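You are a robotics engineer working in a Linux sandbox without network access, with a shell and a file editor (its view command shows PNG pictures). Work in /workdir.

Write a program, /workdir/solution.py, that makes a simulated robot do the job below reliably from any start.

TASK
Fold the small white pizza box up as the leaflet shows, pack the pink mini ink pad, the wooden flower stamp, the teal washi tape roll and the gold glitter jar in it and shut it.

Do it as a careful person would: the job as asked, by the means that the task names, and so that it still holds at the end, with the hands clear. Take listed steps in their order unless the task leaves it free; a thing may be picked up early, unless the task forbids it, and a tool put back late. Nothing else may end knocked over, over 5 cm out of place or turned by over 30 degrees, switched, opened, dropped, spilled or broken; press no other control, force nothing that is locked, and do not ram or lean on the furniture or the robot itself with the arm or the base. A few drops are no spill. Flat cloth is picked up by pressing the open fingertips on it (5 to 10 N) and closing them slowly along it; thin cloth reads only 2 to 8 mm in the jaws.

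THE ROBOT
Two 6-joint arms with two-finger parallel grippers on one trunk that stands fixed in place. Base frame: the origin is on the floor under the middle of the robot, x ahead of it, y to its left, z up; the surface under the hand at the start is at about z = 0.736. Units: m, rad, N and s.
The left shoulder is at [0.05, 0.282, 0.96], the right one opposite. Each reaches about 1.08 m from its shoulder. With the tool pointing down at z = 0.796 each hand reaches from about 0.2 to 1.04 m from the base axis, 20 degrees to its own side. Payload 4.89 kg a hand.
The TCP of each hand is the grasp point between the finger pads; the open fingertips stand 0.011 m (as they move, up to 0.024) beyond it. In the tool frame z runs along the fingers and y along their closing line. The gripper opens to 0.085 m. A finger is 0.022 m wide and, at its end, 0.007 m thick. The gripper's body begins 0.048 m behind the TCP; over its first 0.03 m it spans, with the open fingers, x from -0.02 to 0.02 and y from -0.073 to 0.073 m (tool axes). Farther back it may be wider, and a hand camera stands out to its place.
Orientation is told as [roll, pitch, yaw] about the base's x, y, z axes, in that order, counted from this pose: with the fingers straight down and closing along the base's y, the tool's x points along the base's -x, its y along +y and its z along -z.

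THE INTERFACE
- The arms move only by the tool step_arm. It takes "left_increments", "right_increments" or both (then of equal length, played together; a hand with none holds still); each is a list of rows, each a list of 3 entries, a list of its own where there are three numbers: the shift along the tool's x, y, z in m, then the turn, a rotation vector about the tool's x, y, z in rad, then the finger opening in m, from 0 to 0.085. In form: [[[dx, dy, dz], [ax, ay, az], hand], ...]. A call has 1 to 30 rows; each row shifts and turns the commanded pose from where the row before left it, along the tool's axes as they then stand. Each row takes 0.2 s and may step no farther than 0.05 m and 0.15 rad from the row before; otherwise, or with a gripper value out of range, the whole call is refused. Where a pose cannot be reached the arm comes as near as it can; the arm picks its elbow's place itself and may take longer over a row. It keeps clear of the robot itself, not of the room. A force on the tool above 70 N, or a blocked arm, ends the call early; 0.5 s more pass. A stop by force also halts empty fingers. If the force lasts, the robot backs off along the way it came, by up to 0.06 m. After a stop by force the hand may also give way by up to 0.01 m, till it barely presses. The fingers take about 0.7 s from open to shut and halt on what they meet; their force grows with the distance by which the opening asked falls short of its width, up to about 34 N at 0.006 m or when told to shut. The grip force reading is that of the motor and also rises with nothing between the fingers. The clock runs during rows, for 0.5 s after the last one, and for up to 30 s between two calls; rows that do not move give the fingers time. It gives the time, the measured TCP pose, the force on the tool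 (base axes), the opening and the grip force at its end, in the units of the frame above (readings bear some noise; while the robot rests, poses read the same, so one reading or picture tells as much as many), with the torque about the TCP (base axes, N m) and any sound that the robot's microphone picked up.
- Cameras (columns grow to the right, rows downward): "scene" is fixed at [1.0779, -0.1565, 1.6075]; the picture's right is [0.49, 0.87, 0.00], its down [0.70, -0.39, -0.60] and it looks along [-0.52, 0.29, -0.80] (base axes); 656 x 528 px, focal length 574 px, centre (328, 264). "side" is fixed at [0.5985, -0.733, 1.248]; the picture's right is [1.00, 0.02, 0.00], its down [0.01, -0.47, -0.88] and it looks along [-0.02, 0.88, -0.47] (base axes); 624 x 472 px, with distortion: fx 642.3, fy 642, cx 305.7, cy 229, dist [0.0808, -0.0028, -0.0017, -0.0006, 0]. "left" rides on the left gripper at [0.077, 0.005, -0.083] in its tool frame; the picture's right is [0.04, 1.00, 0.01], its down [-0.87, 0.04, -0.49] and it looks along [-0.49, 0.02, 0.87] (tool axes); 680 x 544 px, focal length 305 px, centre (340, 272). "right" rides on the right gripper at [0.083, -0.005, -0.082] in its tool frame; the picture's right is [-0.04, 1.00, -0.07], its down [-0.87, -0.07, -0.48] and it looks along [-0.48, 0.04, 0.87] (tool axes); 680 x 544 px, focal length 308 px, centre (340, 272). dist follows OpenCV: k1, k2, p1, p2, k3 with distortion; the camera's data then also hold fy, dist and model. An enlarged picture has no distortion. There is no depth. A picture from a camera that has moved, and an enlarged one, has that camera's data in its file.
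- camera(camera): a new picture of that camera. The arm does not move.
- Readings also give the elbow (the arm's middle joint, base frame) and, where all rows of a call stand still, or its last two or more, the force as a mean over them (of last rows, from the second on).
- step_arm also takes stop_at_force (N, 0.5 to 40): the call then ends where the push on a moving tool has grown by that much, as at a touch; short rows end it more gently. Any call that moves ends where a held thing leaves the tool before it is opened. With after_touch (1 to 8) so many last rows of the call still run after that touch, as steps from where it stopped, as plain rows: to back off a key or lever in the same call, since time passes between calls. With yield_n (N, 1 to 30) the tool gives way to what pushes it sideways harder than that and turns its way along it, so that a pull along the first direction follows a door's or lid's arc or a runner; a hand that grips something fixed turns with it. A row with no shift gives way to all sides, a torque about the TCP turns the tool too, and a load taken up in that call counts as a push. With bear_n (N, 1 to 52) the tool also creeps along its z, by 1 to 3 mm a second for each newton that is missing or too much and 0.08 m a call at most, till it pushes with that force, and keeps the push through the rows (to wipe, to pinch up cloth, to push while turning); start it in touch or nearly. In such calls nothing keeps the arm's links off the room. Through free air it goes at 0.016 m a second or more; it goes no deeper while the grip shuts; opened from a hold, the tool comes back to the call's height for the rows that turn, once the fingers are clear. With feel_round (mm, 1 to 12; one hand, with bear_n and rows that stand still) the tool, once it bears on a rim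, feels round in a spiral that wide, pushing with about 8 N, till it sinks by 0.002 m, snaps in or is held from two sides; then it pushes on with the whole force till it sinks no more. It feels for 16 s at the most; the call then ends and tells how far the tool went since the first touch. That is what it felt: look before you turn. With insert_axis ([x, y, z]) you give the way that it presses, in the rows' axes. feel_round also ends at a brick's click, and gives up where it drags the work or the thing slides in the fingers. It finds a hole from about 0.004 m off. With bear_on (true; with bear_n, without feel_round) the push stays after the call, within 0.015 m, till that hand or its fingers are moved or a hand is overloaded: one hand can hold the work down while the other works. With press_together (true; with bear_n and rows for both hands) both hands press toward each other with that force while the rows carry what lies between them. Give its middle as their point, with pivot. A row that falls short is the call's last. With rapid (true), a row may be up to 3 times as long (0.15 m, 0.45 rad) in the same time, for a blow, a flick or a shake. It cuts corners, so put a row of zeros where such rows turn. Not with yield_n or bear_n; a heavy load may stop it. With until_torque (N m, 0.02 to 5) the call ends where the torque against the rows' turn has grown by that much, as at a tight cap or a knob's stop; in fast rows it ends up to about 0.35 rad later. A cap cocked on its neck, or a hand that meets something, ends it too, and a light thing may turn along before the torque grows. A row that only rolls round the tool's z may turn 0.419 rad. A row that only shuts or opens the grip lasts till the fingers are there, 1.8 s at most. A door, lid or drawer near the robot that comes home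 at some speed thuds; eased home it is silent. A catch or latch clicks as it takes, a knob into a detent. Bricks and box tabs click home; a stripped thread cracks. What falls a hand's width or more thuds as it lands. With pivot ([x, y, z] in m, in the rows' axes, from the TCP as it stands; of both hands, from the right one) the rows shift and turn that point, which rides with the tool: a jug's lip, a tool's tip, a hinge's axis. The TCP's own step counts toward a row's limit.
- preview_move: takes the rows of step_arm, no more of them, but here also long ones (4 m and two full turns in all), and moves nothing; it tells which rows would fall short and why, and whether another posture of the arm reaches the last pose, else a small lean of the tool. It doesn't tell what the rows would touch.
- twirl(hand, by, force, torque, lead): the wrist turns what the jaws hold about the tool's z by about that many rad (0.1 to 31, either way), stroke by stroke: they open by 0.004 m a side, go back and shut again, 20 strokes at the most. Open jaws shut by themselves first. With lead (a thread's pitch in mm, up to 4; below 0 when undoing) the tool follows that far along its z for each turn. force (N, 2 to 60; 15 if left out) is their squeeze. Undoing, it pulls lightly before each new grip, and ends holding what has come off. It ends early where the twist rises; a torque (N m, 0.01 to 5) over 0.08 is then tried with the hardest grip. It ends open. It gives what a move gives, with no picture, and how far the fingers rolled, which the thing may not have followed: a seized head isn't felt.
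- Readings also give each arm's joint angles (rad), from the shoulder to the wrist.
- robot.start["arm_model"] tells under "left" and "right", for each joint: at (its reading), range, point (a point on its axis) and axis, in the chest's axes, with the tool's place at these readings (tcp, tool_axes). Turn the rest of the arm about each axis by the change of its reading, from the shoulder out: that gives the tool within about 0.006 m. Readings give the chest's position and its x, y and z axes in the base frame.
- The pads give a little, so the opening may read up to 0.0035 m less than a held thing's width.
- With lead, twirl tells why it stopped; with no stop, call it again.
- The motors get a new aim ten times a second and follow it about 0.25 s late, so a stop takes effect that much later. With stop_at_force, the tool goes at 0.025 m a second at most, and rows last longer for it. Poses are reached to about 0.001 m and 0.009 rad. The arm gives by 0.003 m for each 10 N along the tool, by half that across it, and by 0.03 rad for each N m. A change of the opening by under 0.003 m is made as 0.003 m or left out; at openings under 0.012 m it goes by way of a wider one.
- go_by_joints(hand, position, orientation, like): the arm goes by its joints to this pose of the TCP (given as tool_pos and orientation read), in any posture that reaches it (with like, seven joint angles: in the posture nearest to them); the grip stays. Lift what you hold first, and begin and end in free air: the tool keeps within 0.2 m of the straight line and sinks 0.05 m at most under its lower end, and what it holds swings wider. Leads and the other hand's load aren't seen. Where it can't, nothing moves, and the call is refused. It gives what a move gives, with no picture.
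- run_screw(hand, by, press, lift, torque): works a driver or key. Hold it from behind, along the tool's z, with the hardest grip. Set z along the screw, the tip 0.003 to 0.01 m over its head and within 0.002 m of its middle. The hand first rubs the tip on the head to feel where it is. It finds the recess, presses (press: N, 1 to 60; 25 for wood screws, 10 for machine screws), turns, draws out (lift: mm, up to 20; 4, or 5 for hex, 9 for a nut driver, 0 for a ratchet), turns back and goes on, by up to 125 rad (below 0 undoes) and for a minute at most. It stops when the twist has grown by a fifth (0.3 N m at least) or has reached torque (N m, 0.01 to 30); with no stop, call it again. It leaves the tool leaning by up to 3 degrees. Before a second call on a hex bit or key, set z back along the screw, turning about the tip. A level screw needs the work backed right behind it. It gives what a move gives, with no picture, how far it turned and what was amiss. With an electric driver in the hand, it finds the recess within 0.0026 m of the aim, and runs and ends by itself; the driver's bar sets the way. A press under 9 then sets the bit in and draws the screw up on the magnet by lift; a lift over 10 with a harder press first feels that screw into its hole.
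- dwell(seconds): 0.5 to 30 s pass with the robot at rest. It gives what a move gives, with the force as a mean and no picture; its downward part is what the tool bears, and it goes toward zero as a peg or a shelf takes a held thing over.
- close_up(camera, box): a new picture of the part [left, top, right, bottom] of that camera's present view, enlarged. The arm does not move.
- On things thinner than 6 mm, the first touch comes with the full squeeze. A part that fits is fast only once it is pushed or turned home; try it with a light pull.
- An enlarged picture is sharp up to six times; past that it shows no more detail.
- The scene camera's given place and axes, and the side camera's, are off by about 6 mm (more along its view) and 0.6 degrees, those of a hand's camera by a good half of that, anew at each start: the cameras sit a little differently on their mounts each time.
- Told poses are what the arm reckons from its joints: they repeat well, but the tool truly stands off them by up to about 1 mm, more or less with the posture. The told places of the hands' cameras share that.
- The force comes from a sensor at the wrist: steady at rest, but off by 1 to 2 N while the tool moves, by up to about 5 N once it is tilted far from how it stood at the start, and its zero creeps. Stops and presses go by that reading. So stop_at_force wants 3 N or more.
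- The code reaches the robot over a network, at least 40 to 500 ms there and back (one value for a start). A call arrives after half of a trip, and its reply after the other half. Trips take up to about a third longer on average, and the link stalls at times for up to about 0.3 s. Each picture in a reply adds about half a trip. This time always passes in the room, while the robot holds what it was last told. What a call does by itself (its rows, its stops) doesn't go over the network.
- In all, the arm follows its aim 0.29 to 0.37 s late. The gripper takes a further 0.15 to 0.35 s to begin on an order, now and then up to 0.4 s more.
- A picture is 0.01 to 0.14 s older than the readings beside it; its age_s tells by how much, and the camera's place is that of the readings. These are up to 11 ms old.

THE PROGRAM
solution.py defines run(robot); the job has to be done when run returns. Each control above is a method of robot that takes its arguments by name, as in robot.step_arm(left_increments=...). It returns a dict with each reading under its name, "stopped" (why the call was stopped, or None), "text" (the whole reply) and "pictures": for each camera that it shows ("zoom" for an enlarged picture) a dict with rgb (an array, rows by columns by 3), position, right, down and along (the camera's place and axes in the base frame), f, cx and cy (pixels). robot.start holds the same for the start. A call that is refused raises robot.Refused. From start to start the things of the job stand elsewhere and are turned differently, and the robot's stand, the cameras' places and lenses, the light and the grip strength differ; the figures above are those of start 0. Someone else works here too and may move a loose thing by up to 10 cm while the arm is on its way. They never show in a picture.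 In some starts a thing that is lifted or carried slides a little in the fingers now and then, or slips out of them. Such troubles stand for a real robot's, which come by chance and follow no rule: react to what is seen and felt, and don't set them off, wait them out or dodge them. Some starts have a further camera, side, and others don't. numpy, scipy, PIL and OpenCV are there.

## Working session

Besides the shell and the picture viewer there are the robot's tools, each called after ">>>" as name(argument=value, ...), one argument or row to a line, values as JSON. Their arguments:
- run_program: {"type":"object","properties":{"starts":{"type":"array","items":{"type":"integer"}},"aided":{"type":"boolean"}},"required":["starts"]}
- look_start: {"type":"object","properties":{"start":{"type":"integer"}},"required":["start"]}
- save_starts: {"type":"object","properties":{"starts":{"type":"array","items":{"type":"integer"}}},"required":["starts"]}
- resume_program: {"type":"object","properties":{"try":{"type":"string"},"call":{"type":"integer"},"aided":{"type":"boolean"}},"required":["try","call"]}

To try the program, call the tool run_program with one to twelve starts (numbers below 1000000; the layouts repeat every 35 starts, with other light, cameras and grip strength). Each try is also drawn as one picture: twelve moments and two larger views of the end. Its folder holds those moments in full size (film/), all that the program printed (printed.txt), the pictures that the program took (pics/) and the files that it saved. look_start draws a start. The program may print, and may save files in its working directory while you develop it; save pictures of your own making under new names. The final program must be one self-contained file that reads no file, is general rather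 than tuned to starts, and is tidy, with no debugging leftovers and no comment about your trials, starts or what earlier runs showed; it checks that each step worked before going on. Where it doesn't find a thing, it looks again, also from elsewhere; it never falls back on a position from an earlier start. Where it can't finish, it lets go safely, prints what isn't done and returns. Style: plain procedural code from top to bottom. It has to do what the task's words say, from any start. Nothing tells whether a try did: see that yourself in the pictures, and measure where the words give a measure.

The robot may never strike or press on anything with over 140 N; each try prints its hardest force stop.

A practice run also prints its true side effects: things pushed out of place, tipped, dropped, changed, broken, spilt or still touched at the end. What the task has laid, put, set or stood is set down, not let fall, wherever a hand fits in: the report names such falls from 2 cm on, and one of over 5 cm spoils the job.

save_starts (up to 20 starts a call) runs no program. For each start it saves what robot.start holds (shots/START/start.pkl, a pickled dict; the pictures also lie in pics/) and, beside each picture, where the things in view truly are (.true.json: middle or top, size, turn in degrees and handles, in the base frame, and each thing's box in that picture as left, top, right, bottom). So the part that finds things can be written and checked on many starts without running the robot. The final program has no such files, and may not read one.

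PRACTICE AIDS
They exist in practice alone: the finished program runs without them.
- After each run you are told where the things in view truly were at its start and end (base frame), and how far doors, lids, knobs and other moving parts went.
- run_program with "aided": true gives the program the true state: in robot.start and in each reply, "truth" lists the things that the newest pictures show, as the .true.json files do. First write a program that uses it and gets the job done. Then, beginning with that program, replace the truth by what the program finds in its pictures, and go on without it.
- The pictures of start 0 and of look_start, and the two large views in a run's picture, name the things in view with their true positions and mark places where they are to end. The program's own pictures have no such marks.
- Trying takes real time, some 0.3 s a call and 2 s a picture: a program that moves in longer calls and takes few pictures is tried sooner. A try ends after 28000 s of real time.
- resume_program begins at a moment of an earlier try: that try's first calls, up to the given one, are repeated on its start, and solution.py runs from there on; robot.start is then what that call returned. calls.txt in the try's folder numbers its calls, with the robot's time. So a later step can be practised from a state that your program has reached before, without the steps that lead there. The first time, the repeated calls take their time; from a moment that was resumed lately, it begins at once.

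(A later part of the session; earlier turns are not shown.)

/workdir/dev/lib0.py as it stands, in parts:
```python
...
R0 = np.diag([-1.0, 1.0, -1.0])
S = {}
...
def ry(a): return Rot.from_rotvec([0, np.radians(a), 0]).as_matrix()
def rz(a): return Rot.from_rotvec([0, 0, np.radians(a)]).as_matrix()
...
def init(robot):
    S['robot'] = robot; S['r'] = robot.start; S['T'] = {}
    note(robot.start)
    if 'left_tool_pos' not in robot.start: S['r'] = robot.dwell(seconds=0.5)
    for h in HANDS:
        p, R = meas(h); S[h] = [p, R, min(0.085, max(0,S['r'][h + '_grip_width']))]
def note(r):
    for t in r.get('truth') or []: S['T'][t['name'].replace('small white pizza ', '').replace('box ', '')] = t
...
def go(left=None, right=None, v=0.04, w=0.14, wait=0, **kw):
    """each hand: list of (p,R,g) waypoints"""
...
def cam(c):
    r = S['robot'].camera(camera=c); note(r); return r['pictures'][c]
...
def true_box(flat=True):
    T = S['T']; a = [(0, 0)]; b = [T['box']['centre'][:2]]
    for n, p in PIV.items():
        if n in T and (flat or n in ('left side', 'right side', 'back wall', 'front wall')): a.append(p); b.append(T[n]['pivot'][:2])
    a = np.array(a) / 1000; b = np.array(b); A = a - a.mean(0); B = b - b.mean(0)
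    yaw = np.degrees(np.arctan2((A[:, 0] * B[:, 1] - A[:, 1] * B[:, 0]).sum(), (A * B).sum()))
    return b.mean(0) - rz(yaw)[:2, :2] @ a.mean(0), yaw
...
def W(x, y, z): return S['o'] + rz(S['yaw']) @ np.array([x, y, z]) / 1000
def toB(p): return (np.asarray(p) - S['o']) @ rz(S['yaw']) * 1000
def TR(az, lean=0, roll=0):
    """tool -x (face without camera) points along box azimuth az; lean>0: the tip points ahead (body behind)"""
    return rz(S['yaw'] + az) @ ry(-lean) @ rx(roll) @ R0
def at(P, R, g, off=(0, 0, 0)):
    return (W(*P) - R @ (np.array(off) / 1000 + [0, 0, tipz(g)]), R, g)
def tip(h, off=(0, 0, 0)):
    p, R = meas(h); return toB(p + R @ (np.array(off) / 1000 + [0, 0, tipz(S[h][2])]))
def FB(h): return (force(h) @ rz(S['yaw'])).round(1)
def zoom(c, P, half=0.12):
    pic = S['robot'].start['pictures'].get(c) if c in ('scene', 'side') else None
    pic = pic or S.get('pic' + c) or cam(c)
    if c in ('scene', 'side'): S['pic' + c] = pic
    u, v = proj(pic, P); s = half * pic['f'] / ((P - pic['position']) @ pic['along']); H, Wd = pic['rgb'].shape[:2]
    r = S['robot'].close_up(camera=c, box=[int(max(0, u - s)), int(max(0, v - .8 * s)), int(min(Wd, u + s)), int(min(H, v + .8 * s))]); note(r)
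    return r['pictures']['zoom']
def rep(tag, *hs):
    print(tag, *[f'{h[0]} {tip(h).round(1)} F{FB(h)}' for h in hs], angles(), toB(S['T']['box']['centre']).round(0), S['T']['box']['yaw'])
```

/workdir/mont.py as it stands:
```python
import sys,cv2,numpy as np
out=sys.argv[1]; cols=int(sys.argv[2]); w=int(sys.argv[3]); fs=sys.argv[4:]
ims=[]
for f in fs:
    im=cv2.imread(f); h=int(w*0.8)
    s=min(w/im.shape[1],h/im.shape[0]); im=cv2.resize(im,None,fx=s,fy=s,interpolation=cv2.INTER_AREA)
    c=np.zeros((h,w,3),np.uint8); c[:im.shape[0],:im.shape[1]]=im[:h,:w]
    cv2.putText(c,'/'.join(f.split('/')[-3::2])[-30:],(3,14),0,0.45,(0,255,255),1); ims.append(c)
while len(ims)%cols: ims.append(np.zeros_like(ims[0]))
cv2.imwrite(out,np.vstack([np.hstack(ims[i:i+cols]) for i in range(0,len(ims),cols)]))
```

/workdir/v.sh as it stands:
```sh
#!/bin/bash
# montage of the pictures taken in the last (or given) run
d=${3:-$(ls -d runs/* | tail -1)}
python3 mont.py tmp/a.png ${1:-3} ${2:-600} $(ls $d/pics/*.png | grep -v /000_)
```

>>> run_program(
  starts=[0],
  aided=true,
)

```text
start 0: the program ran to its end; ended at 20 s after 14 calls; force stops 0; side effects: kit box is still touched; picture: runs/007_start0/film.png
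truly, at the start (base frame, m): small white pizza box middle [0.529, 0.179, 0.737], turned -103.0 degrees; pink mini ink pad middle [0.54, -0.125, 0.755], turned -128.0 degrees; small white pizza box inside top [0.531, 0.179, 0.738], turned -103.0 degrees; wooden flower stamp middle [0.573, -0.053, 0.756], turned -129.0 degrees; teal washi tape roll middle [0.61, -0.187, 0.753], turned 85.0 degrees; gold glitter jar middle [0.651, -0.105, 0.757], turned -58.0 degrees; small white pizza box left side middle [0.55, 0.273, 0.737], turned to 0.0 degrees (shut 90.0, open 0.0); small white pizza box left back ear middle [0.648, 0.25, 0.737], turned to 0.0 degrees (shut 90.0, open 0.0); small white pizza box back wall middle [0.628, 0.157, 0.737], turned to -0.0 degrees (shut 90.0, open 0.0); small white pizza box left front ear middle [0.451, 0.296, 0.737], turned to 0.0 degrees (shut 90.0, open 0.0); small white pizza box front wall middle [0.43, 0.202, 0.737], turned to -0.0 degrees (shut 90.0, open 0.0); small white pizza box wall top middle [0.408, 0.207, 0.737], turned to 0.0 degrees (shut 90.0, open 0.0); small white pizza box right side middle [0.508, 0.086, 0.737], turned to 0.0 degrees (shut 90.0, open 0.0); small white pizza box left lid wing middle [0.743, 0.219, 0.737], turned to 0.0 degrees (shut 90.0, open 0.0); small white pizza box right back ear middle [0.606, 0.064, 0.737], turned to 0.0 degrees (shut 90.0, open 0.0); small white pizza box lid middle [0.721, 0.135, 0.737], turned to 0.0 degrees (shut 90.0, open 0.0)
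truly, at the end (base frame, m): small white pizza box middle [0.53, 0.181, 0.737], turned -103.0 degrees; pink mini ink pad middle [0.54, -0.125, 0.755], turned -128.0 degrees; small white pizza box inside top [0.532, 0.181, 0.738], turned -103.0 degrees; wooden flower stamp middle [0.573, -0.053, 0.756], turned -129.0 degrees; teal washi tape roll middle [0.61, -0.187, 0.753], turned 85.0 degrees; gold glitter jar middle [0.651, -0.105, 0.757], turned -58.0 degrees; small white pizza box right side middle [0.509, 0.088, 0.737], turned to 0.3 degrees (shut 90.0, open 0.0); small white pizza box left side middle [0.551, 0.275, 0.737], turned to 0.0 degrees (shut 90.0, open 0.0); small white pizza box right back ear middle [0.607, 0.066, 0.737], turned to 0.0 degrees (shut 90.0, open 0.0); small white pizza box right front ear middle [0.409, 0.11, 0.737], turned to 0.0 degrees (shut 90.0, open 0.0); small white pizza box back wall middle [0.629, 0.159, 0.737], turned to 0.0 degrees (shut 90.0, open 0.0); small white pizza box front wall middle [0.431, 0.204, 0.737], turned to 0.0 degrees (shut 90.0, open 0.0); small white pizza box left back ear middle [0.649, 0.253, 0.737], turned to 0.0 degrees (shut 90.0, open 0.0); small white pizza box left front ear middle [0.451, 0.298, 0.737], turned to 0.0 degrees (shut 90.0, open 0.0); small white pizza box wall top middle [0.409, 0.209, 0.737], turned to 0.0 degrees (shut 90.0, open 0.0); small white pizza box inner wall middle [0.387, 0.214, 0.737], turned to -0.0 degrees (shut 90.0, open 0.0)
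truly, parts that move: small white pizza box left side turns from 90 (shut) to 0 (open) degrees: 0 at the start, 0 to 0 on the way, 0 at the end; small white pizza box left back ear turns from 90 (shut) to 0 (open) degrees: 0 at the start, 0 to 0 on the way, 0 at the end; small white pizza box back wall turns from 90 (shut) to 0 (open) degrees: -0 at the start, -0 to -0 on the way, 0 at the end; small white pizza box left front ear turns from 90 (shut) to 0 (open) degrees: 0 at the start, 0 to 0 on the way, 0 at the end; small white pizza box front wall turns from 90 (shut) to 0 (open) degrees: -0 at the start, -0 to -0 on the way, 0 at the end; small white pizza box wall top turns from 90 (shut) to 0 (open) degrees: 0 at the start, 0 to 0 on the way, 0 at the end; small white pizza box right side turns from 90 (shut) to 0 (open) degrees: 0 at the start, 0 to 7.5 on the way, 0.3 at the end; small white pizza box left lid wing turns from 90 (shut) to 0 (open) degrees: 0 at the start, 0 to 0 on the way, 0 at the end
hold l [-30.3   0.4   8.1] F[ 2.1 -4.4 22.9] r [135.2  -0.5   0.1] F[0.6 0.5 0.8] {} [0. 0. 2.] -103.0
0 -0.0 [113.4   0.2  -0. ] [11.6  0.8  2. ] rad 11.6 tan -2.0 0 0.737
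3 1.2 [113.5   0.3   0.8] [ 8.4  1.9 -1.6] rad 8.4 tan 1.8 0 0.737
6 3.2 [113.3   0.3   2.1] [11.2  0.9 -1.8] rad 11.1 tan 2.4 0 0.737
9 5.9 [113.1   0.3   4.1] [ 7.9  1.6 -2.3] rad 7.6 tan 3.1 0 0.737
12 7.5 [112.7   0.3   5.1] [10.3  1.3 -2.8] rad 9.8 tan 4.1 0 0.737
15 0.3 [108.6   0.1   9.4] [-0.1  0.6 -0.1] rad -0.1 tan 0.1 0 0.737
```

```bash
cd /workdir && cat > dev/e2.py <<'E'
def lift(RR,g,off,z0,pre):
    go(right=at((124,0,40),RR,g,off))
    go(right=at((124,0,z0+5),RR,g,off),wait=3)
    f0=FB('right')
    go(right=at((120,0,z0-0.3),RR,g,off),v=0.003,wait=3)
    print('down',tip('right',off).round(1),FB('right')-f0)
    go(right=at((116-pre,0,z0-0.3),RR,g,off),v=0.002,wait=2)
    for a in [0,4,8,12,16,20,24,28,32,36,40,50,60]:
        x=76.5-pre*0.4+(39.5-pre*0.6)*np.cos(np.radians(a)); z=z0+(39.5-pre)*np.sin(np.radians(a))
        go(right=at((x,0,z),RR,g,off),v=0.002,wait=3)
        th=S['T']['right side']['now']; f=FB('right')-f0; t=np.radians(th)
        print(a,th,tip('right',off).round(1),f,'rad %.1f tan %.1f'%(f[0]*np.cos(t)+f[2]*np.sin(t),f[0]*np.sin(t)-f[2]*np.cos(t)),S['T']['box']['tilt'],toB(S['T']['right side']['pivot']).round(),S['r']['right_grip_width'])
        if a in(0,): zoom('scene',W(116,0,15),0.06); cam('right')
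        if a>9 and th<2: return False
    return True
def run(robot):
    init(robot)
    c,S['yaw']=true_box(); S['o']=np.r_[c,0.7354]
    RL=TR(0,35)
    go(left=at((-55,0,40),RL,0.06,(11,0,0)))
    go(left=at((-55,0,8),RL,0.06,(11,0,0)))
    go(left=at((-55,0,-7),RL,0.06,(11,0,0)),v=0.003,wait=2)
    RR=TR(90,0,10)
    print(RR.T@rz(S['yaw']))
    lift(RR,0.085,(0,-42.5,0),0.8,10)
    go(right=(S['right'][0]+[0,0,0.04],))
    rep('end','left')
E
cat dev/lib0.py dev/e2.py > solution.py
```

```text
(no output)
```

>>> run_program(
  starts=[0],
  aided=true,
)

```text
start 0: the program ran to its end; ended at 41 s after 23 calls; force stops 0; side effects: kit box is still touched; picture: runs/008_start0/film.png
truly, at the start (base frame, m): small white pizza box middle [0.529, 0.179, 0.737], turned -103.0 degrees; pink mini ink pad middle [0.54, -0.125, 0.755], turned -128.0 degrees; small white pizza box inside top [0.531, 0.179, 0.738], turned -103.0 degrees; wooden flower stamp middle [0.573, -0.053, 0.756], turned -129.0 degrees; teal washi tape roll middle [0.61, -0.187, 0.753], turned 85.0 degrees; gold glitter jar middle [0.651, -0.105, 0.757], turned -58.0 degrees; small white pizza box left side middle [0.55, 0.273, 0.737], turned to 0.0 degrees (shut 90.0, open 0.0); small white pizza box left back ear middle [0.648, 0.25, 0.737], turned to 0.0 degrees (shut 90.0, open 0.0); small white pizza box back wall middle [0.628, 0.157, 0.737], turned to -0.0 degrees (shut 90.0, open 0.0); small white pizza box left front ear middle [0.451, 0.296, 0.737], turned to 0.0 degrees (shut 90.0, open 0.0); small white pizza box front wall middle [0.43, 0.202, 0.737], turned to -0.0 degrees (shut 90.0, open 0.0); small white pizza box wall top middle [0.408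, 0.207, 0.737], turned to 0.0 degrees (shut 90.0, open 0.0); small white pizza box right side middle [0.508, 0.086, 0.737], turned to 0.0 degrees (shut 90.0, open 0.0); small white pizza box left lid wing middle [0.743, 0.219, 0.737], turned to 0.0 degrees (shut 90.0, open 0.0); small white pizza box right back ear middle [0.606, 0.064, 0.737], turned to 0.0 degrees (shut 90.0, open 0.0); small white pizza box lid middle [0.721, 0.135, 0.737], turned to 0.0 degrees (shut 90.0, open 0.0)
truly, at the end (base frame, m): small white pizza box middle [0.53, 0.185, 0.737], turned -103.0 degrees; pink mini ink pad middle [0.54, -0.125, 0.755], turned -128.0 degrees; small white pizza box inside top [0.532, 0.184, 0.738], turned -103.0 degrees; wooden flower stamp middle [0.573, -0.053, 0.756], turned -129.0 degrees; teal washi tape roll middle [0.61, -0.187, 0.753], turned 85.0 degrees; gold glitter jar middle [0.651, -0.105, 0.757], turned -58.0 degrees; small white pizza box left side middle [0.552, 0.279, 0.737], turned to 0.1 degrees (shut 90.0, open 0.0); small white pizza box right side middle [0.509, 0.092, 0.745], turned to 22.7 degrees (shut 90.0, open 0.0); small white pizza box left back ear middle [0.65, 0.256, 0.737], turned to 0.2 degrees (shut 90.0, open 0.0); small white pizza box left front ear middle [0.452, 0.301, 0.737], turned to 0.0 degrees (shut 90.0, open 0.0); small white pizza box back wall middle [0.629, 0.162, 0.737], turned to 0.0 degrees (shut 90.0, open 0.0); small white pizza box front wall middle [0.432, 0.207, 0.737], turned to 0.1 degrees (shut 90.0, open 0.0); small white pizza box right front ear middle [0.41, 0.115, 0.745], turned to 0.0 degrees (shut 90.0, open 0.0); small white pizza box right back ear middle [0.607, 0.07, 0.744], turned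 to 0.0 degrees (shut 90.0, open 0.0); small white pizza box wall top middle [0.409, 0.212, 0.737], turned to -0.0 degrees (shut 90.0, open 0.0); small white pizza box inner wall middle [0.387, 0.217, 0.737], turned to -0.0 degrees (shut 90.0, open 0.0)
truly, parts that move: small white pizza box left side turns from 90 (shut) to 0 (open) degrees: 0 at the start, 0 to 0.1 on the way, 0.1 at the end; small white pizza box left back ear turns from 90 (shut) to 0 (open) degrees: 0 at the start, 0 to 0.2 on the way, 0.2 at the end; small white pizza box back wall turns from 90 (shut) to 0 (open) degrees: -0 at the start, -0 to -0 on the way, 0 at the end; small white pizza box left front ear turns from 90 (shut) to 0 (open) degrees: 0 at the start, 0 to 0 on the way, 0 at the end; small white pizza box front wall turns from 90 (shut) to 0 (open) degrees: -0 at the start, -0 to 0.1 on the way, 0.1 at the end; small white pizza box wall top turns from 90 (shut) to 0 (open) degrees: 0 at the start, 0 to 0 on the way, -0 at the end; small white pizza box right side turns from 90 (shut) to 0 (open) degrees: 0 at the start, 0 to 51.2 on the way, 22.7 at the end; small white pizza box left lid wing turns from 90 (shut) to 0 (open) degrees: 0 at the start, 0 to 0 on the way, 0 at the end
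[[-0.     -1.      0.    ]
 [-0.9848  0.      0.1736]
 [-0.1736  0.     -0.9848]]
down [119.9  -0.3   0.7] [-0.1 -0.5 -0.5]
0 -0.0 [109.9  -0.3   0.8] [12.   0.9  0.1] rad 12.0 tan -0.1 0 [72.  0.  2.] 0.0856
4 2.7 [109.7  -0.3   2.8] [12.   1.3 -1.1] rad 11.9 tan 1.7 0 [72.  0.  2.] 0.0856
8 5.4 [109.3  -0.3   4.5] [11.   0.8 -1.3] rad 10.8 tan 2.3 0 [72.  0.  2.] 0.0856
12 7.7 [109.2  -0.1   5.8] [11.2  0.6 -2.3] rad 10.8 tan 3.8 0 [72.  0.  2.] 0.0856
16 10.7 [108.8  -0.4   7.9] [11.5  1.  -2.3] rad 10.9 tan 4.4 0 [72.  0.  2.] 0.0856
20 13.0 [108.1  -0.4   9.6] [12.2  1.5 -2.5] rad 11.3 tan 5.2 0 [71. -0.  2.] 0.0856
24 15.6 [107.4  -0.3  11.6] [12.6  0.6 -2.3] rad 11.5 tan 5.6 0 [71. -0.  2.] 0.0856
28 19.4 [106.5  -0.4  13.8] [14.2  2.  -1.1] rad 13.0 tan 5.8 0 [71. -0.  2.] 0.0856
32 23.3 [105.3  -0.3  16. ] [13.6  0.3 -0.4] rad 12.3 tan 5.7 0 [71. -0.  2.] 0.0856
36 28.0 [104.   -0.6  19. ] [15.5  1.2  1.7] rad 14.5 tan 5.8 0 [71. -0.  2.] 0.0856
40 30.9 [102.5  -0.5  20.6] [14.   1.6  1.6] rad 12.8 tan 5.8 0 [71. -0.  2.] 0.0856
50 40.3 [98.9 -0.2 25.9] [14.2  0.4  4.9] rad 14.0 tan 5.4 0 [71. -0.  2.] 0.0856
60 51.2 [93.6 -0.3 30.8] [14.4 -1.1  9. ] rad 16.0 tan 5.6 0 [71. -0.  2.] 0.0856
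end l [-49.9   1.8   8. ] F[-8.7 -1.3 21. ] {'right side': 22.7} [-6. -0.  2.] -103.0
```

```bash
cd /workdir && cat > dev/e3.py <<'E'
def run(robot):
    init(robot)
    c,S['yaw']=true_box(False); S['o']=np.r_[c,0.7354]
    RR=TR(180,20); off=(-11,0,0)
    go(right=at((125,0,70),RR,0,off))
    go(right=at((125,0,9),RR,0,off),wait=3); f0=FB('right')
    def arc(a,r=28): 
        t=np.radians(a); return at((76.5+r*np.cos(t)+1.5*np.sin(t),0,1.5+r*np.sin(t)-1.5*np.cos(t)),RR,0,off)
    def pr(a):
        th=S['T']['right side']['now']; f=FB('right')-f0; t=np.radians(th)
        print(a,th,tip('right',off).round(1),f,'tan %.1f'%(f[0]*np.sin(t)-f[2]*np.cos(t)),S['T']['box']['tilt'],toB(S['T']['right side']['pivot']).round(),toB(S['T']['right side']['centre']).round())
    go(right=at((100,0,10),RR,0,off),v=0.004,wait=2);pr(0)
    cur=40
    for a in [60,40,90,45,90,105,60,120,70,135,80,150,80]:
        go(right=[arc(b) for b in np.linspace(cur,a,8)[1:]],v=0.005,wait=3); cur=a; pr(a)
    for i in range(3):
        S['r']=robot.dwell(seconds=20); note(S['r']); pr('dw')
    zoom('scene',W(50,0,15),0.15)
E
cat dev/lib0.py dev/e3.py > solution.py
```

```text
(no output)
```

>>> resume_program(
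  try="008_start0",
  call=23,
  aided=true,
)

```text
start 0: the program ran to its end; ended at 145 s after 21 calls; force stops 0; side effects: kit box is still touched; kit box right side is still touched; picture: runs/009_start0/film.png
truly, at the start (base frame, m): small white pizza box middle [0.529, 0.179, 0.737], turned -103.0 degrees; pink mini ink pad middle [0.54, -0.125, 0.755], turned -128.0 degrees; small white pizza box inside top [0.531, 0.179, 0.738], turned -103.0 degrees; wooden flower stamp middle [0.573, -0.053, 0.756], turned -129.0 degrees; teal washi tape roll middle [0.61, -0.187, 0.753], turned 85.0 degrees; gold glitter jar middle [0.651, -0.105, 0.757], turned -58.0 degrees; small white pizza box left side middle [0.55, 0.273, 0.737], turned to 0.0 degrees (shut 90.0, open 0.0); small white pizza box left back ear middle [0.648, 0.25, 0.737], turned to 0.0 degrees (shut 90.0, open 0.0); small white pizza box back wall middle [0.628, 0.157, 0.737], turned to -0.0 degrees (shut 90.0, open 0.0); small white pizza box left front ear middle [0.451, 0.296, 0.737], turned to 0.0 degrees (shut 90.0, open 0.0); small white pizza box front wall middle [0.43, 0.202, 0.737], turned to -0.0 degrees (shut 90.0, open 0.0); small white pizza box wall top middle [0.408, 0.207, 0.737], turned to 0.0 degrees (shut 90.0, open 0.0); small white pizza box right side middle [0.508, 0.086, 0.737], turned to 0.0 degrees (shut 90.0, open 0.0); small white pizza box left lid wing middle [0.743, 0.219, 0.737], turned to 0.0 degrees (shut 90.0, open 0.0); small white pizza box right back ear middle [0.606, 0.064, 0.737], turned to 0.0 degrees (shut 90.0, open 0.0); small white pizza box lid middle [0.721, 0.135, 0.737], turned to 0.0 degrees (shut 90.0, open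 0.0)
truly, at the end (base frame, m): small white pizza box middle [0.53, 0.183, 0.737], turned -103.0 degrees; pink mini ink pad middle [0.54, -0.125, 0.755], turned -128.0 degrees; small white pizza box inside top [0.532, 0.183, 0.738], turned -103.0 degrees; wooden flower stamp middle [0.573, -0.053, 0.756], turned -129.0 degrees; teal washi tape roll middle [0.61, -0.187, 0.753], turned 85.0 degrees; gold glitter jar middle [0.651, -0.105, 0.757], turned -58.0 degrees; small white pizza box right side middle [0.512, 0.106, 0.757], turned to 82.5 degrees (shut 90.0, open 0.0); small white pizza box left side middle [0.552, 0.277, 0.737], turned to 1.1 degrees (shut 90.0, open 0.0); small white pizza box right back ear middle [0.61, 0.082, 0.756], turned to -3.2 degrees (shut 90.0, open 0.0); small white pizza box right front ear middle [0.412, 0.128, 0.756], turned to -3.3 degrees (shut 90.0, open 0.0); small white pizza box left back ear middle [0.65, 0.253, 0.737], turned to 0.2 degrees (shut 90.0, open 0.0); small white pizza box left front ear middle [0.452, 0.3, 0.737], turned to 0.0 degrees (shut 90.0, open 0.0); small white pizza box back wall middle [0.629, 0.16, 0.737], turned to 0.0 degrees (shut 90.0, open 0.0); small white pizza box front wall middle [0.432, 0.206, 0.737], turned to 0.1 degrees (shut 90.0, open 0.0); small white pizza box wall top middle [0.409, 0.211, 0.737], turned to -0.0 degrees (shut 90.0, open 0.0); small white pizza box inner wall middle [0.387, 0.216, 0.737], turned to -0.0 degrees (shut 90.0, open 0.0)
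truly, parts that move: small white pizza box left side turns from 90 (shut) to 0 (open) degrees: 0 at the start, 0 to 1.1 on the way, 1.1 at the end; small white pizza box left back ear turns from 90 (shut) to 0 (open) degrees: 0 at the start, 0 to 0.2 on the way, 0.2 at the end; small white pizza box back wall turns from 90 (shut) to 0 (open) degrees: -0 at the start, -0 to 0.3 on the way, 0 at the end; small white pizza box left front ear turns from 90 (shut) to 0 (open) degrees: 0 at the start, 0 to 0 on the way, 0 at the end; small white pizza box front wall turns from 90 (shut) to 0 (open) degrees: -0 at the start, -0 to 0.1 on the way, 0.1 at the end; small white pizza box wall top turns from 90 (shut) to 0 (open) degrees: 0 at the start, 0 to 0 on the way, -0 at the end; small white pizza box right side turns from 90 (shut) to 0 (open) degrees: 0 at the start, 0 to 142 on the way, 82.5 at the end; small white pizza box left lid wing turns from 90 (shut) to 0 (open) degrees: 0 at the start, 0 to 0 on the way, 0 at the end
0 40.3 [101.6   0.1   9.3] [4.6 0.2 0.3] tan 2.7 0 [77. -0.  2.] [92.  0. 15.]
60 58.7 [92.9 -0.2 23.2] [ 3.7 -0.6 -3.2] tan 4.8 1 [77. -0.  5.] [87.  0. 22.]
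40 49.1 [99.4  0.2 18.1] [ 2.4  0.7 -0.1] tan 1.9 0 [78.  0.  2.] [90. -0. 17.]
90 87.5 [79.7  0.1 28. ] [ 5.2  0.7 -2.9] tan 5.3 0 [78.  0.  2.] [78.  0. 22.]
45 53.9 [97.2 -0.3 20.5] [-0.4  0.3 -0.4] tan -0.1 0 [78.  0.  2.] [89.  1. 18.]
90 88.1 [79.4 -0.1 28.5] [ 4.4 -0.8 -0.6] tan 4.4 0 [78.  0.  2.] [78.  0. 22.]
105 103.0 [72.5  0.1 28.2] [ 5.3  1.7 -0.5] tan 5.1 0 [78.  0.  2.] [73. -0. 21.]
60 64.1 [92.  -0.3 24.8] [-0.5  1.  -0.1] tan -0.4 0 [78.  0.  2.] [86. -0. 20.]
120 117.7 [65.6  0.3 26.7] [ 5.5  1.3 -0.3] tan 4.7 0 [78.  0.  2.] [69. -0. 19.]
70 71.8 [87.7  0.1 27.3] [-0.2  0.9  0.1] tan -0.2 0 [78.  0.  2.] [84.  0. 21.]
135 133.9 [59.1 -0.4 22.3] [4.4 1.2 1.1] tan 3.9 0 [78.  0.  2.] [64.  0. 16.]
80 82.0 [82.9  0.1 29.3] [ 0.2  0.4 -0.6] tan 0.3 0 [78.  0.  2.] [81.  1. 21.]
150 142.0 [56.   0.  19.8] [11.6 -1.3  6.1] tan 11.9 0 [78.  0.  2.] [62.  1. 14.]
80 81.3 [83.4 -0.1 29.2] [-0.2  0.5 -0.3] tan -0.2 0 [78.  0.  2.] [81.  1. 21.]
dw 81.7 [83.5 -0.2 29.2] [ 0.7  0.3 -0.3] tan 0.7 0 [78.  0.  2.] [81.  1. 21.]
dw 82.2 [83.5 -0.2 29.2] [ 0.5  0.2 -0.5] tan 0.6 0 [78.  0.  2.] [81. -0. 21.]
dw 82.4 [83.5 -0.2 29.3] [ 0.8  0.5 -0.2] tan 0.8 0 [79.  0.  2.] [81. -0. 22.]
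```

```bash
cd /workdir && cat > dev/e3.py <<'E'
def run(robot):
    init(robot)
    c,S['yaw']=true_box(False); S['o']=np.r_[c,0.7354]
    RR=TR(180,20); off=(-11,0,0)
    go(right=at((125,0,70),RR,0,off))
    go(right=at((125,0,9),RR,0,off),wait=3); f0=FB('right')
    def arc(a,r=30): 
        t=np.radians(a); return at((78+r*np.cos(t)+1.5*np.sin(t),0,1.5+r*np.sin(t)-1.5*np.cos(t)),RR,0,off)
    def pr(a):
        th=S['T']['right side']['now']; f=FB('right')-f0; t=np.radians(th)
        print(S['r']['time'],a,th,f,'tan %.1f'%(f[0]*np.sin(t)-f[2]*np.cos(t)),S['T']['right back ear']['now'])
    def dw(*ts):
        for t in ts: S['r']=robot.dwell(seconds=t); note(S['r']); pr('  dw')
    go(right=at((100,0,10),RR,0,off),v=0.004,wait=2);pr(0)
    cur=40
    for a,ts in [(130,()),(50,(2,10,30)),(130,(2,10,30)),(50,(2,10,30)),(145,()),(50,(10,)),(160,()),(50,(10,)),(175,()),(50,(10,30))]:
        go(right=[arc(b) for b in np.linspace(cur,a,8)[1:]],v=0.01,wait=2); cur=a; pr(a); dw(*ts)
    zoom('scene',W(50,0,15),0.15)
E
cat dev/lib0.py dev/e3.py > solution.py
```

```text
(no output)
```

>>> resume_program(
  try="008_start0",
  call=23,
  aided=true,
)

```text
start 0: the program ran to its end; ended at 267 s after 28 calls; force stops 0; side effects: kit box is still touched; picture: runs/010_start0/film.png
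truly, at the start (base frame, m): small white pizza box middle [0.529, 0.179, 0.737], turned -103.0 degrees; pink mini ink pad middle [0.54, -0.125, 0.755], turned -128.0 degrees; small white pizza box inside top [0.531, 0.179, 0.738], turned -103.0 degrees; wooden flower stamp middle [0.573, -0.053, 0.756], turned -129.0 degrees; teal washi tape roll middle [0.61, -0.187, 0.753], turned 85.0 degrees; gold glitter jar middle [0.651, -0.105, 0.757], turned -58.0 degrees; small white pizza box left side middle [0.55, 0.273, 0.737], turned to 0.0 degrees (shut 90.0, open 0.0); small white pizza box left back ear middle [0.648, 0.25, 0.737], turned to 0.0 degrees (shut 90.0, open 0.0); small white pizza box back wall middle [0.628, 0.157, 0.737], turned to -0.0 degrees (shut 90.0, open 0.0); small white pizza box left front ear middle [0.451, 0.296, 0.737], turned to 0.0 degrees (shut 90.0, open 0.0); small white pizza box front wall middle [0.43, 0.202, 0.737], turned to -0.0 degrees (shut 90.0, open 0.0); small white pizza box wall top middle [0.408, 0.207, 0.737], turned to 0.0 degrees (shut 90.0, open 0.0); small white pizza box right side middle [0.508, 0.086, 0.737], turned to 0.0 degrees (shut 90.0, open 0.0); small white pizza box left lid wing middle [0.743, 0.219, 0.737], turned to 0.0 degrees (shut 90.0, open 0.0); small white pizza box right back ear middle [0.606, 0.064, 0.737], turned to 0.0 degrees (shut 90.0, open 0.0); small white pizza box lid middle [0.721, 0.135, 0.737], turned to 0.0 degrees (shut 90.0, open 0.0)
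truly, at the end (base frame, m): small white pizza box middle [0.53, 0.183, 0.737], turned -103.0 degrees; pink mini ink pad middle [0.54, -0.125, 0.755], turned -128.0 degrees; small white pizza box inside top [0.532, 0.183, 0.738], turned -103.0 degrees; wooden flower stamp middle [0.573, -0.053, 0.756], turned -129.0 degrees; teal washi tape roll middle [0.61, -0.187, 0.753], turned 85.0 degrees; gold glitter jar middle [0.651, -0.105, 0.757], turned -58.0 degrees; small white pizza box right side middle [0.513, 0.107, 0.757], turned to 86.3 degrees (shut 90.0, open 0.0); small white pizza box left side middle [0.552, 0.277, 0.737], turned to 1.4 degrees (shut 90.0, open 0.0); small white pizza box right back ear middle [0.604, 0.073, 0.755], turned to -33.5 degrees (shut 90.0, open 0.0); small white pizza box right front ear middle [0.414, 0.117, 0.756], turned to -33.5 degrees (shut 90.0, open 0.0); small white pizza box left back ear middle [0.65, 0.254, 0.737], turned to 0.1 degrees (shut 90.0, open 0.0); small white pizza box left front ear middle [0.452, 0.3, 0.737], turned to 0.0 degrees (shut 90.0, open 0.0); small white pizza box back wall middle [0.629, 0.16, 0.737], turned to 0.1 degrees (shut 90.0, open 0.0); small white pizza box front wall middle [0.432, 0.206, 0.737], turned to 0.1 degrees (shut 90.0, open 0.0); small white pizza box wall top middle [0.409, 0.211, 0.737], turned to -0.0 degrees (shut 90.0, open 0.0); small white pizza box inner wall middle [0.387, 0.216, 0.737], turned to -0.0 degrees (shut 90.0, open 0.0)
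truly, parts that move: small white pizza box left side turns from 90 (shut) to 0 (open) degrees: 0 at the start, 0 to 1.4 on the way, 1.4 at the end; small white pizza box left back ear turns from 90 (shut) to 0 (open) degrees: 0 at the start, 0 to 0.2 on the way, 0.1 at the end; small white pizza box back wall turns from 90 (shut) to 0 (open) degrees: -0 at the start, -0 to 0.1 on the way, 0.1 at the end; small white pizza box left front ear turns from 90 (shut) to 0 (open) degrees: 0 at the start, 0 to 0 on the way, 0 at the end; small white pizza box front wall turns from 90 (shut) to 0 (open) degrees: -0 at the start, -0 to 0.1 on the way, 0.1 at the end; small white pizza box wall top turns from 90 (shut) to 0 (open) degrees: 0 at the start, 0 to 0 on the way, -0 at the end; small white pizza box right side turns from 90 (shut) to 0 (open) degrees: 0 at the start, 0 to 157.7 on the way, 86.3 at the end; small white pizza box left lid wing turns from 90 (shut) to 0 (open) degrees: 0 at the start, 0 to 0 on the way, 0 at the end
48.1 0 40.3 [4.6 0.2 0.3] tan 2.7 0.0
50.8 130 124.2 [ 4.9 -0.4  0.4] tan 4.3 0.0
53.2 50 63.5 [-0.6  0.8 -0.4] tan -0.4 0.0
55.8   dw 63.5 [-0.7  0.9 -0.4] tan -0.4 0.0
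66.4   dw 63.5 [-0.7  0.7 -0.3] tan -0.5 0.0
97.0   dw 63.5 [-0.7  0.7 -0.5] tan -0.4 0.0
99.4 130 127.5 [4.5 0.6 1.5] tan 4.5 0.0
102.0   dw 127.7 [4.4 0.6 1.4] tan 4.3 0.0
112.6   dw 127.8 [4.1 0.6 1.2] tan 4.0 0.0
143.2   dw 127.8 [3.7 0.9 1.2] tan 3.7 0.0
145.6 50 75.9 [-0.9  0.2 -0.8] tan -0.7 0.0
148.2   dw 75.9 [-0.9  0.3 -0.8] tan -0.7 0.0
158.8   dw 75.9 [-0.7  0.3 -1. ] tan -0.4 0.0
189.3   dw 75.9 [-1.   0.3 -0.6] tan -0.8 0.0
191.8 145 139.3 [ 8.2 -1.   5.1] tan 9.2 -9.5
194.2 50 78.7 [-0.7  0.3 -0.5] tan -0.6 -0.6
204.8   dw 78.7 [-0.6  0.3 -0.5] tan -0.5 -0.6
207.3 160 146.2 [13.6 -2.6 12.2] tan 17.7 -25.7
209.8 50 81.9 [-1.3  0.5  0.1] tan -1.3 -10.2
220.4   dw 81.9 [-1.   0.3 -0.1] tan -1.0 -10.2
222.9 175 157.7 [ 9.6 -2.  14.2] tan 16.8 -65.2
225.3 50 86.3 [-0.5  0.4 -0.4] tan -0.5 -33.5
235.9   dw 86.3 [-0.7  0.5 -0.4] tan -0.7 -33.5
266.5   dw 86.3 [-0.9  0.4 -0.4] tan -0.9 -33.5
```

```bash
cd /workdir && cat > dev/e4.py <<'E'
def run(robot):
    init(robot)
    c,S['yaw']=true_box(); S['o']=np.r_[c,0.7354]; print(S['o'],S['yaw'])
    R=TR(0,-25)
    for y in [-90,60,210]:
        go(left=at((0,y,100),R,0.085),wait=2); cam('left')
    # gripper from two sides, seen by the other hand
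    go(left=([0.55,0.22,1.0],rz(-90)@ry(-65)@R0,0.085),right=([0.55,-0.12,0.87],R0,0.0),wait=3); cam('left')
    go(right=(None,rz(90)@R0,0.0),wait=3); cam('left')
    go(right=(None,None,0.085),wait=5); cam('left')
E
cat dev/lib0.py dev/e4.py > solution.py
```

```text
(no output)
```

>>> run_program(
  starts=[0],
  aided=true,
)

```text
start 0: the program ran to its end; ended at 19 s after 12 calls; force stops 0; side effects: none; picture: runs/011_start0/film.png
truly, at the start (base frame, m): small white pizza box middle [0.529, 0.179, 0.737], turned -103.0 degrees; pink mini ink pad middle [0.54, -0.125, 0.755], turned -128.0 degrees; small white pizza box inside top [0.531, 0.179, 0.738], turned -103.0 degrees; wooden flower stamp middle [0.573, -0.053, 0.756], turned -129.0 degrees; teal washi tape roll middle [0.61, -0.187, 0.753], turned 85.0 degrees; gold glitter jar middle [0.651, -0.105, 0.757], turned -58.0 degrees; small white pizza box left side middle [0.55, 0.273, 0.737], turned to 0.0 degrees (shut 90.0, open 0.0); small white pizza box left back ear middle [0.648, 0.25, 0.737], turned to 0.0 degrees (shut 90.0, open 0.0); small white pizza box back wall middle [0.628, 0.157, 0.737], turned to -0.0 degrees (shut 90.0, open 0.0); small white pizza box left front ear middle [0.451, 0.296, 0.737], turned to 0.0 degrees (shut 90.0, open 0.0); small white pizza box front wall middle [0.43, 0.202, 0.737], turned to -0.0 degrees (shut 90.0, open 0.0); small white pizza box wall top middle [0.408, 0.207, 0.737], turned to 0.0 degrees (shut 90.0, open 0.0); small white pizza box right side middle [0.508, 0.086, 0.737], turned to 0.0 degrees (shut 90.0, open 0.0); small white pizza box left lid wing middle [0.743, 0.219, 0.737], turned to 0.0 degrees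 (shut 90.0, open 0.0); small white pizza box right back ear middle [0.606, 0.064, 0.737], turned to 0.0 degrees (shut 90.0, open 0.0); small white pizza box lid middle [0.721, 0.135, 0.737], turned to 0.0 degrees (shut 90.0, open 0.0)
truly, at the end (base frame, m): small white pizza box middle [0.529, 0.179, 0.737], turned -103.0 degrees; pink mini ink pad middle [0.54, -0.125, 0.755], turned -128.0 degrees; small white pizza box inside top [0.531, 0.179, 0.738], turned -103.0 degrees; wooden flower stamp middle [0.573, -0.053, 0.756], turned -129.0 degrees; teal washi tape roll middle [0.61, -0.187, 0.753], turned 85.0 degrees; gold glitter jar middle [0.651, -0.105, 0.757], turned -58.0 degrees; small goods board middle [0.596, -0.11, 0.74], turned 77.0 degrees; small white pizza box right back ear middle [0.606, 0.064, 0.737], turned to 0.0 degrees (shut 90.0, open 0.0); small white pizza box right side middle [0.508, 0.086, 0.737], turned to 0.0 degrees (shut 90.0, open 0.0); small white pizza box right lid wing middle [0.705, 0.05, 0.737], turned to 0.0 degrees (shut 90.0, open 0.0); small white pizza box left side middle [0.55, 0.273, 0.737], turned to 0.0 degrees (shut 90.0, open 0.0); small white pizza box back wall middle [0.628, 0.157, 0.737], turned to -0.0 degrees (shut 90.0, open 0.0); small white pizza box left back ear middle [0.648, 0.25, 0.737], turned to 0.0 degrees (shut 90.0, open 0.0); small white pizza box front wall middle [0.43, 0.202, 0.737], turned to -0.0 degrees (shut 90.0, open 0.0); small white pizza box left front ear middle [0.451, 0.296, 0.737], turned to 0.0 degrees (shut 90.0, open 0.0); small white pizza box wall top middle [0.408, 0.207, 0.737], turned to 0.0 degrees (shut 90.0, open 0.0)
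truly, parts that move: small white pizza box left side turns from 90 (shut) to 0 (open) degrees: 0 at the start, 0 to 0 on the way, 0 at the end; small white pizza box left back ear turns from 90 (shut) to 0 (open) degrees: 0 at the start, 0 to 0 on the way, 0 at the end; small white pizza box back wall turns from 90 (shut) to 0 (open) degrees: -0 at the start, -0 to -0 on the way, -0 at the end; small white pizza box left front ear turns from 90 (shut) to 0 (open) degrees: 0 at the start, 0 to 0 on the way, 0 at the end; small white pizza box front wall turns from 90 (shut) to 0 (open) degrees: -0 at the start, -0 to -0 on the way, -0 at the end; small white pizza box wall top turns from 90 (shut) to 0 (open) degrees: 0 at the start, 0 to 0 on the way, 0 at the end; small white pizza box right side turns from 90 (shut) to 0 (open) degrees: 0 at the start, 0 to 0 on the way, 0 at the end; small white pizza box left lid wing turns from 90 (shut) to 0 (open) degrees: 0 at the start, 0 to 0 on the way, 0 at the end
[0.529  0.1794 0.7354] -102.81221284721074
```

```bash
cd /workdir && ./v.sh 3 600; cat > dev/util.py <<'E'
import numpy as np, json, cv2, glob
from scipy.spatial.transform import Rotation as Rot
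def load(f):
    p={k:(np.array(v) if isinstance(v,list) else v) for k,v in json.load(open(f[:-4]+'.json')).items()}
    p['rgb']=cv2.imread(f)[:,:,::-1].copy(); return p
def proj(pic, P):
    d = np.asarray(P) - pic['position']; z = d @ pic['along']
    return np.stack([pic['cx'] + pic['f'] * (d @ pic['right']) / z, pic['cy'] + pic['f'] * (d @ pic['down']) / z], -1)
def rz(a): return Rot.from_rotvec([0, 0, np.radians(a)]).as_matrix()
E
cat > tmp/r.py <<'E'
import sys; sys.path.insert(0,'dev')
from util import *
fs=sorted(glob.glob('runs/011_start0/pics/*left.png'))[1:4]
out=[]
for f,y0 in zip(fs,[-180,20,170]):
    p=load(f); k=5
    X,Y=np.meshgrid(np.arange(0,125,1/k),np.arange(y0+150,y0,-1/k))
    P=np.stack([X,Y,X*0+3],-1)/1000@rz(-102.812).T+[0.529,0.1794,0.7354]
    uv=(proj(p,P)-0.5).astype(np.float32)
    im=cv2.remap(p['rgb'][:,:,::-1].copy(),uv[...,0],uv[...,1],cv2.INTER_CUBIC)
    for x in range(0,125,10): cv2.line(im,(x*k,0),(x*k,8),(0,0,255)); cv2.putText(im,str(x),(x*k,20),0,0.4,(0,0,255))
    for y in range(y0,y0+150,10):
        cv2.putText(im,str(y),(0,(y0+150-y)*k),0,0.4,(0,0,255))
        for x in range(0,125,10): cv2.circle(im,(x*k,(y0+150-y)*k),1,(255,0,0))
    out.append(im)
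cv2.imwrite('tmp/b.png',np.hstack(out))
E
python3 tmp/r.py
```

```text
(no output)
```

View /workdir/tmp/a.png

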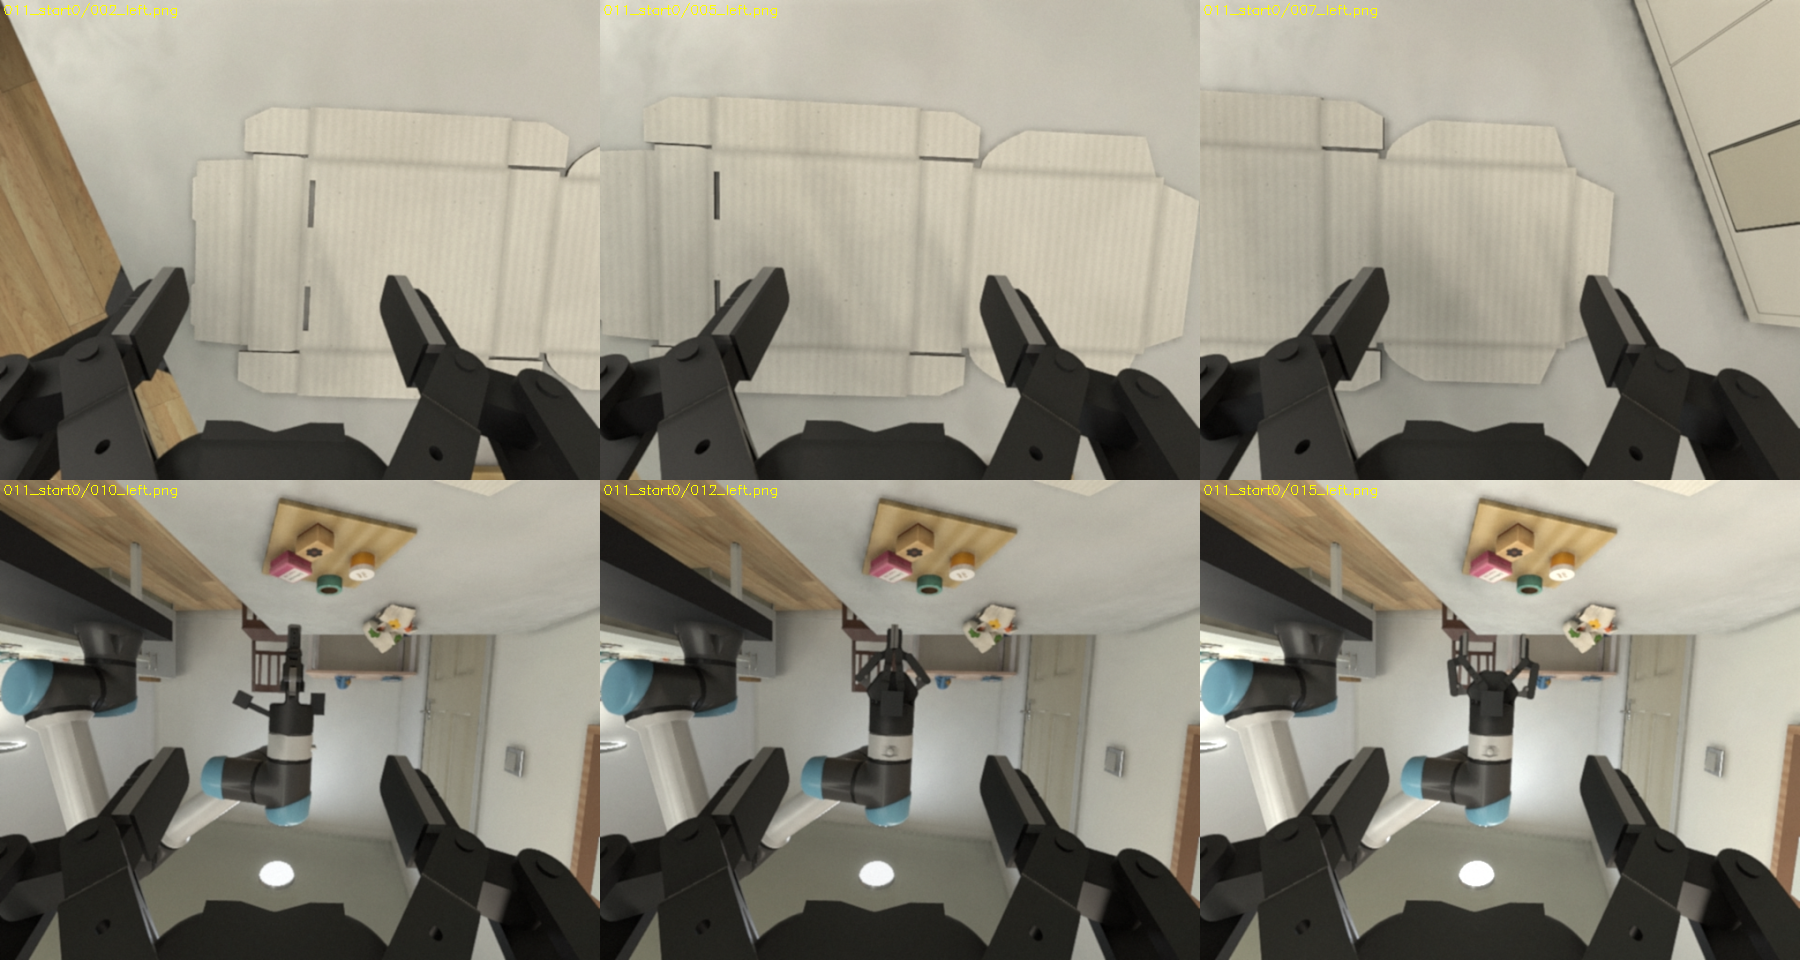

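View /workdir/tmp/b.png

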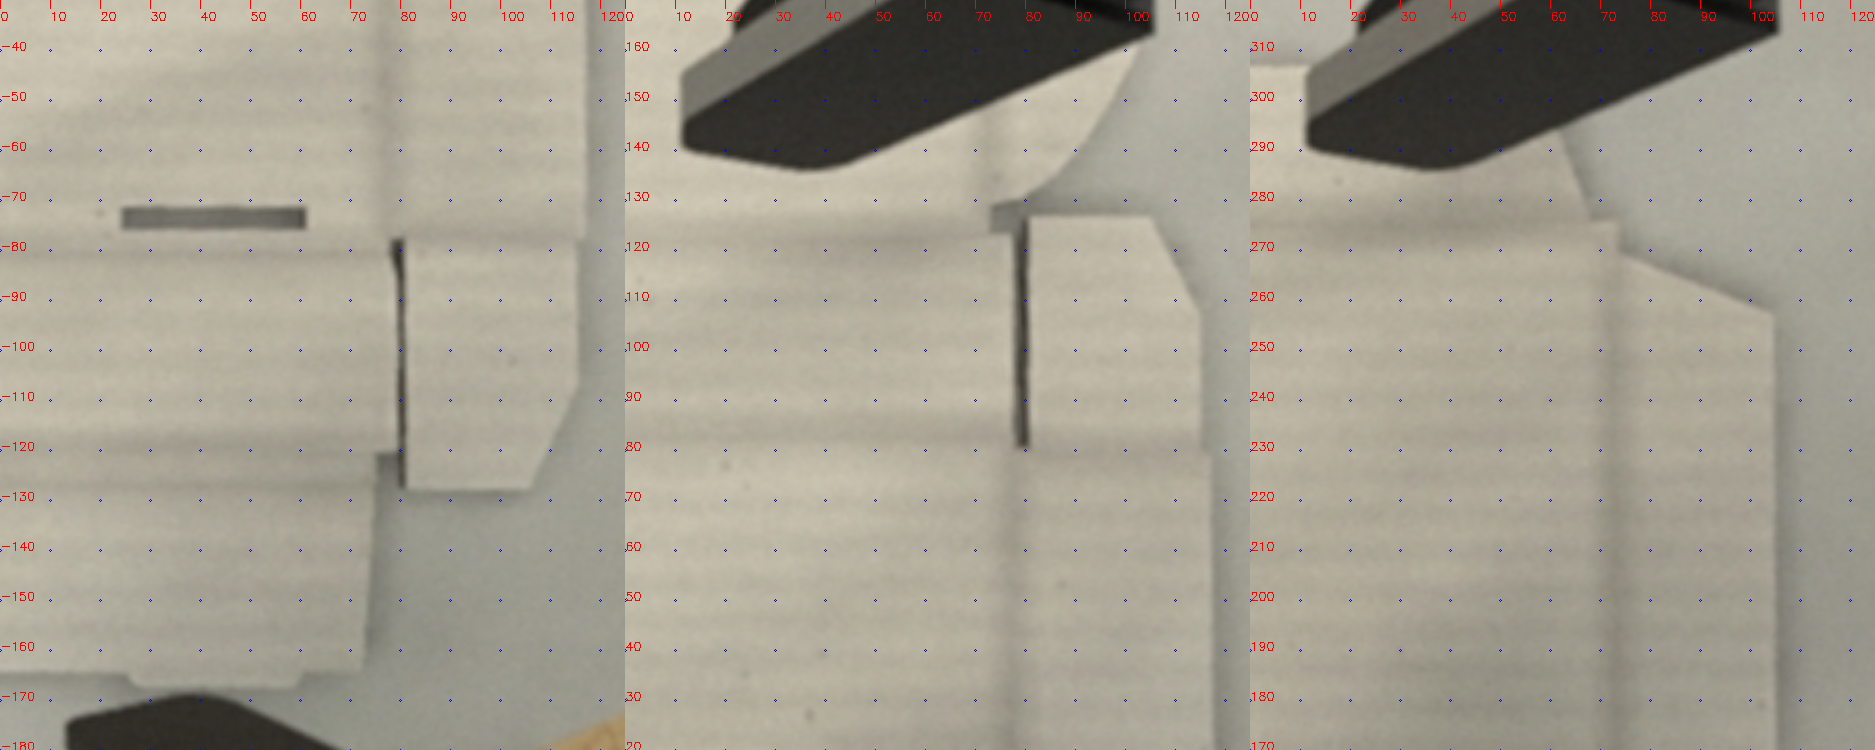

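```bash
cd /workdir && cat > tmp/r.py <<'E'
import sys; sys.path.insert(0,'dev')
from util import *
fs=sorted(glob.glob('runs/011_start0/pics/*left.png'))[4:]
out=[]
for f in fs:
    p=load(f); k=2
    X,Z=np.meshgrid(np.arange(-170,100,1/k),np.arange(330,-40,-1/k))
    P=np.stack([X,X*0,Z],-1)/1000+[0.55,-0.12,0.87]
    uv=(proj(p,P)-0.5).astype(np.float32)
    im=cv2.remap(p['rgb'][:,:,::-1].copy(),uv[...,0],uv[...,1],cv2.INTER_CUBIC)
    im=(255*(im/255.)**0.7).astype(np.uint8)
    for x in range(-160,100,20): cv2.putText(im,str(x),((x+170)*k-8,20),0,0.35,(0,0,255))
    for z in range(-20,330,20):
        cv2.putText(im,str(z),(0,(330-z)*k+4),0,0.4,(0,0,255))
        for x in range(-160,100,20): cv2.circle(im,((x+170)*k,(330-z)*k),1,(0,255,0))
    out.append(im)
cv2.imwrite('tmp/b.png',np.hstack(out))
E
python3 tmp/r.py
```

```text
(no output)
```

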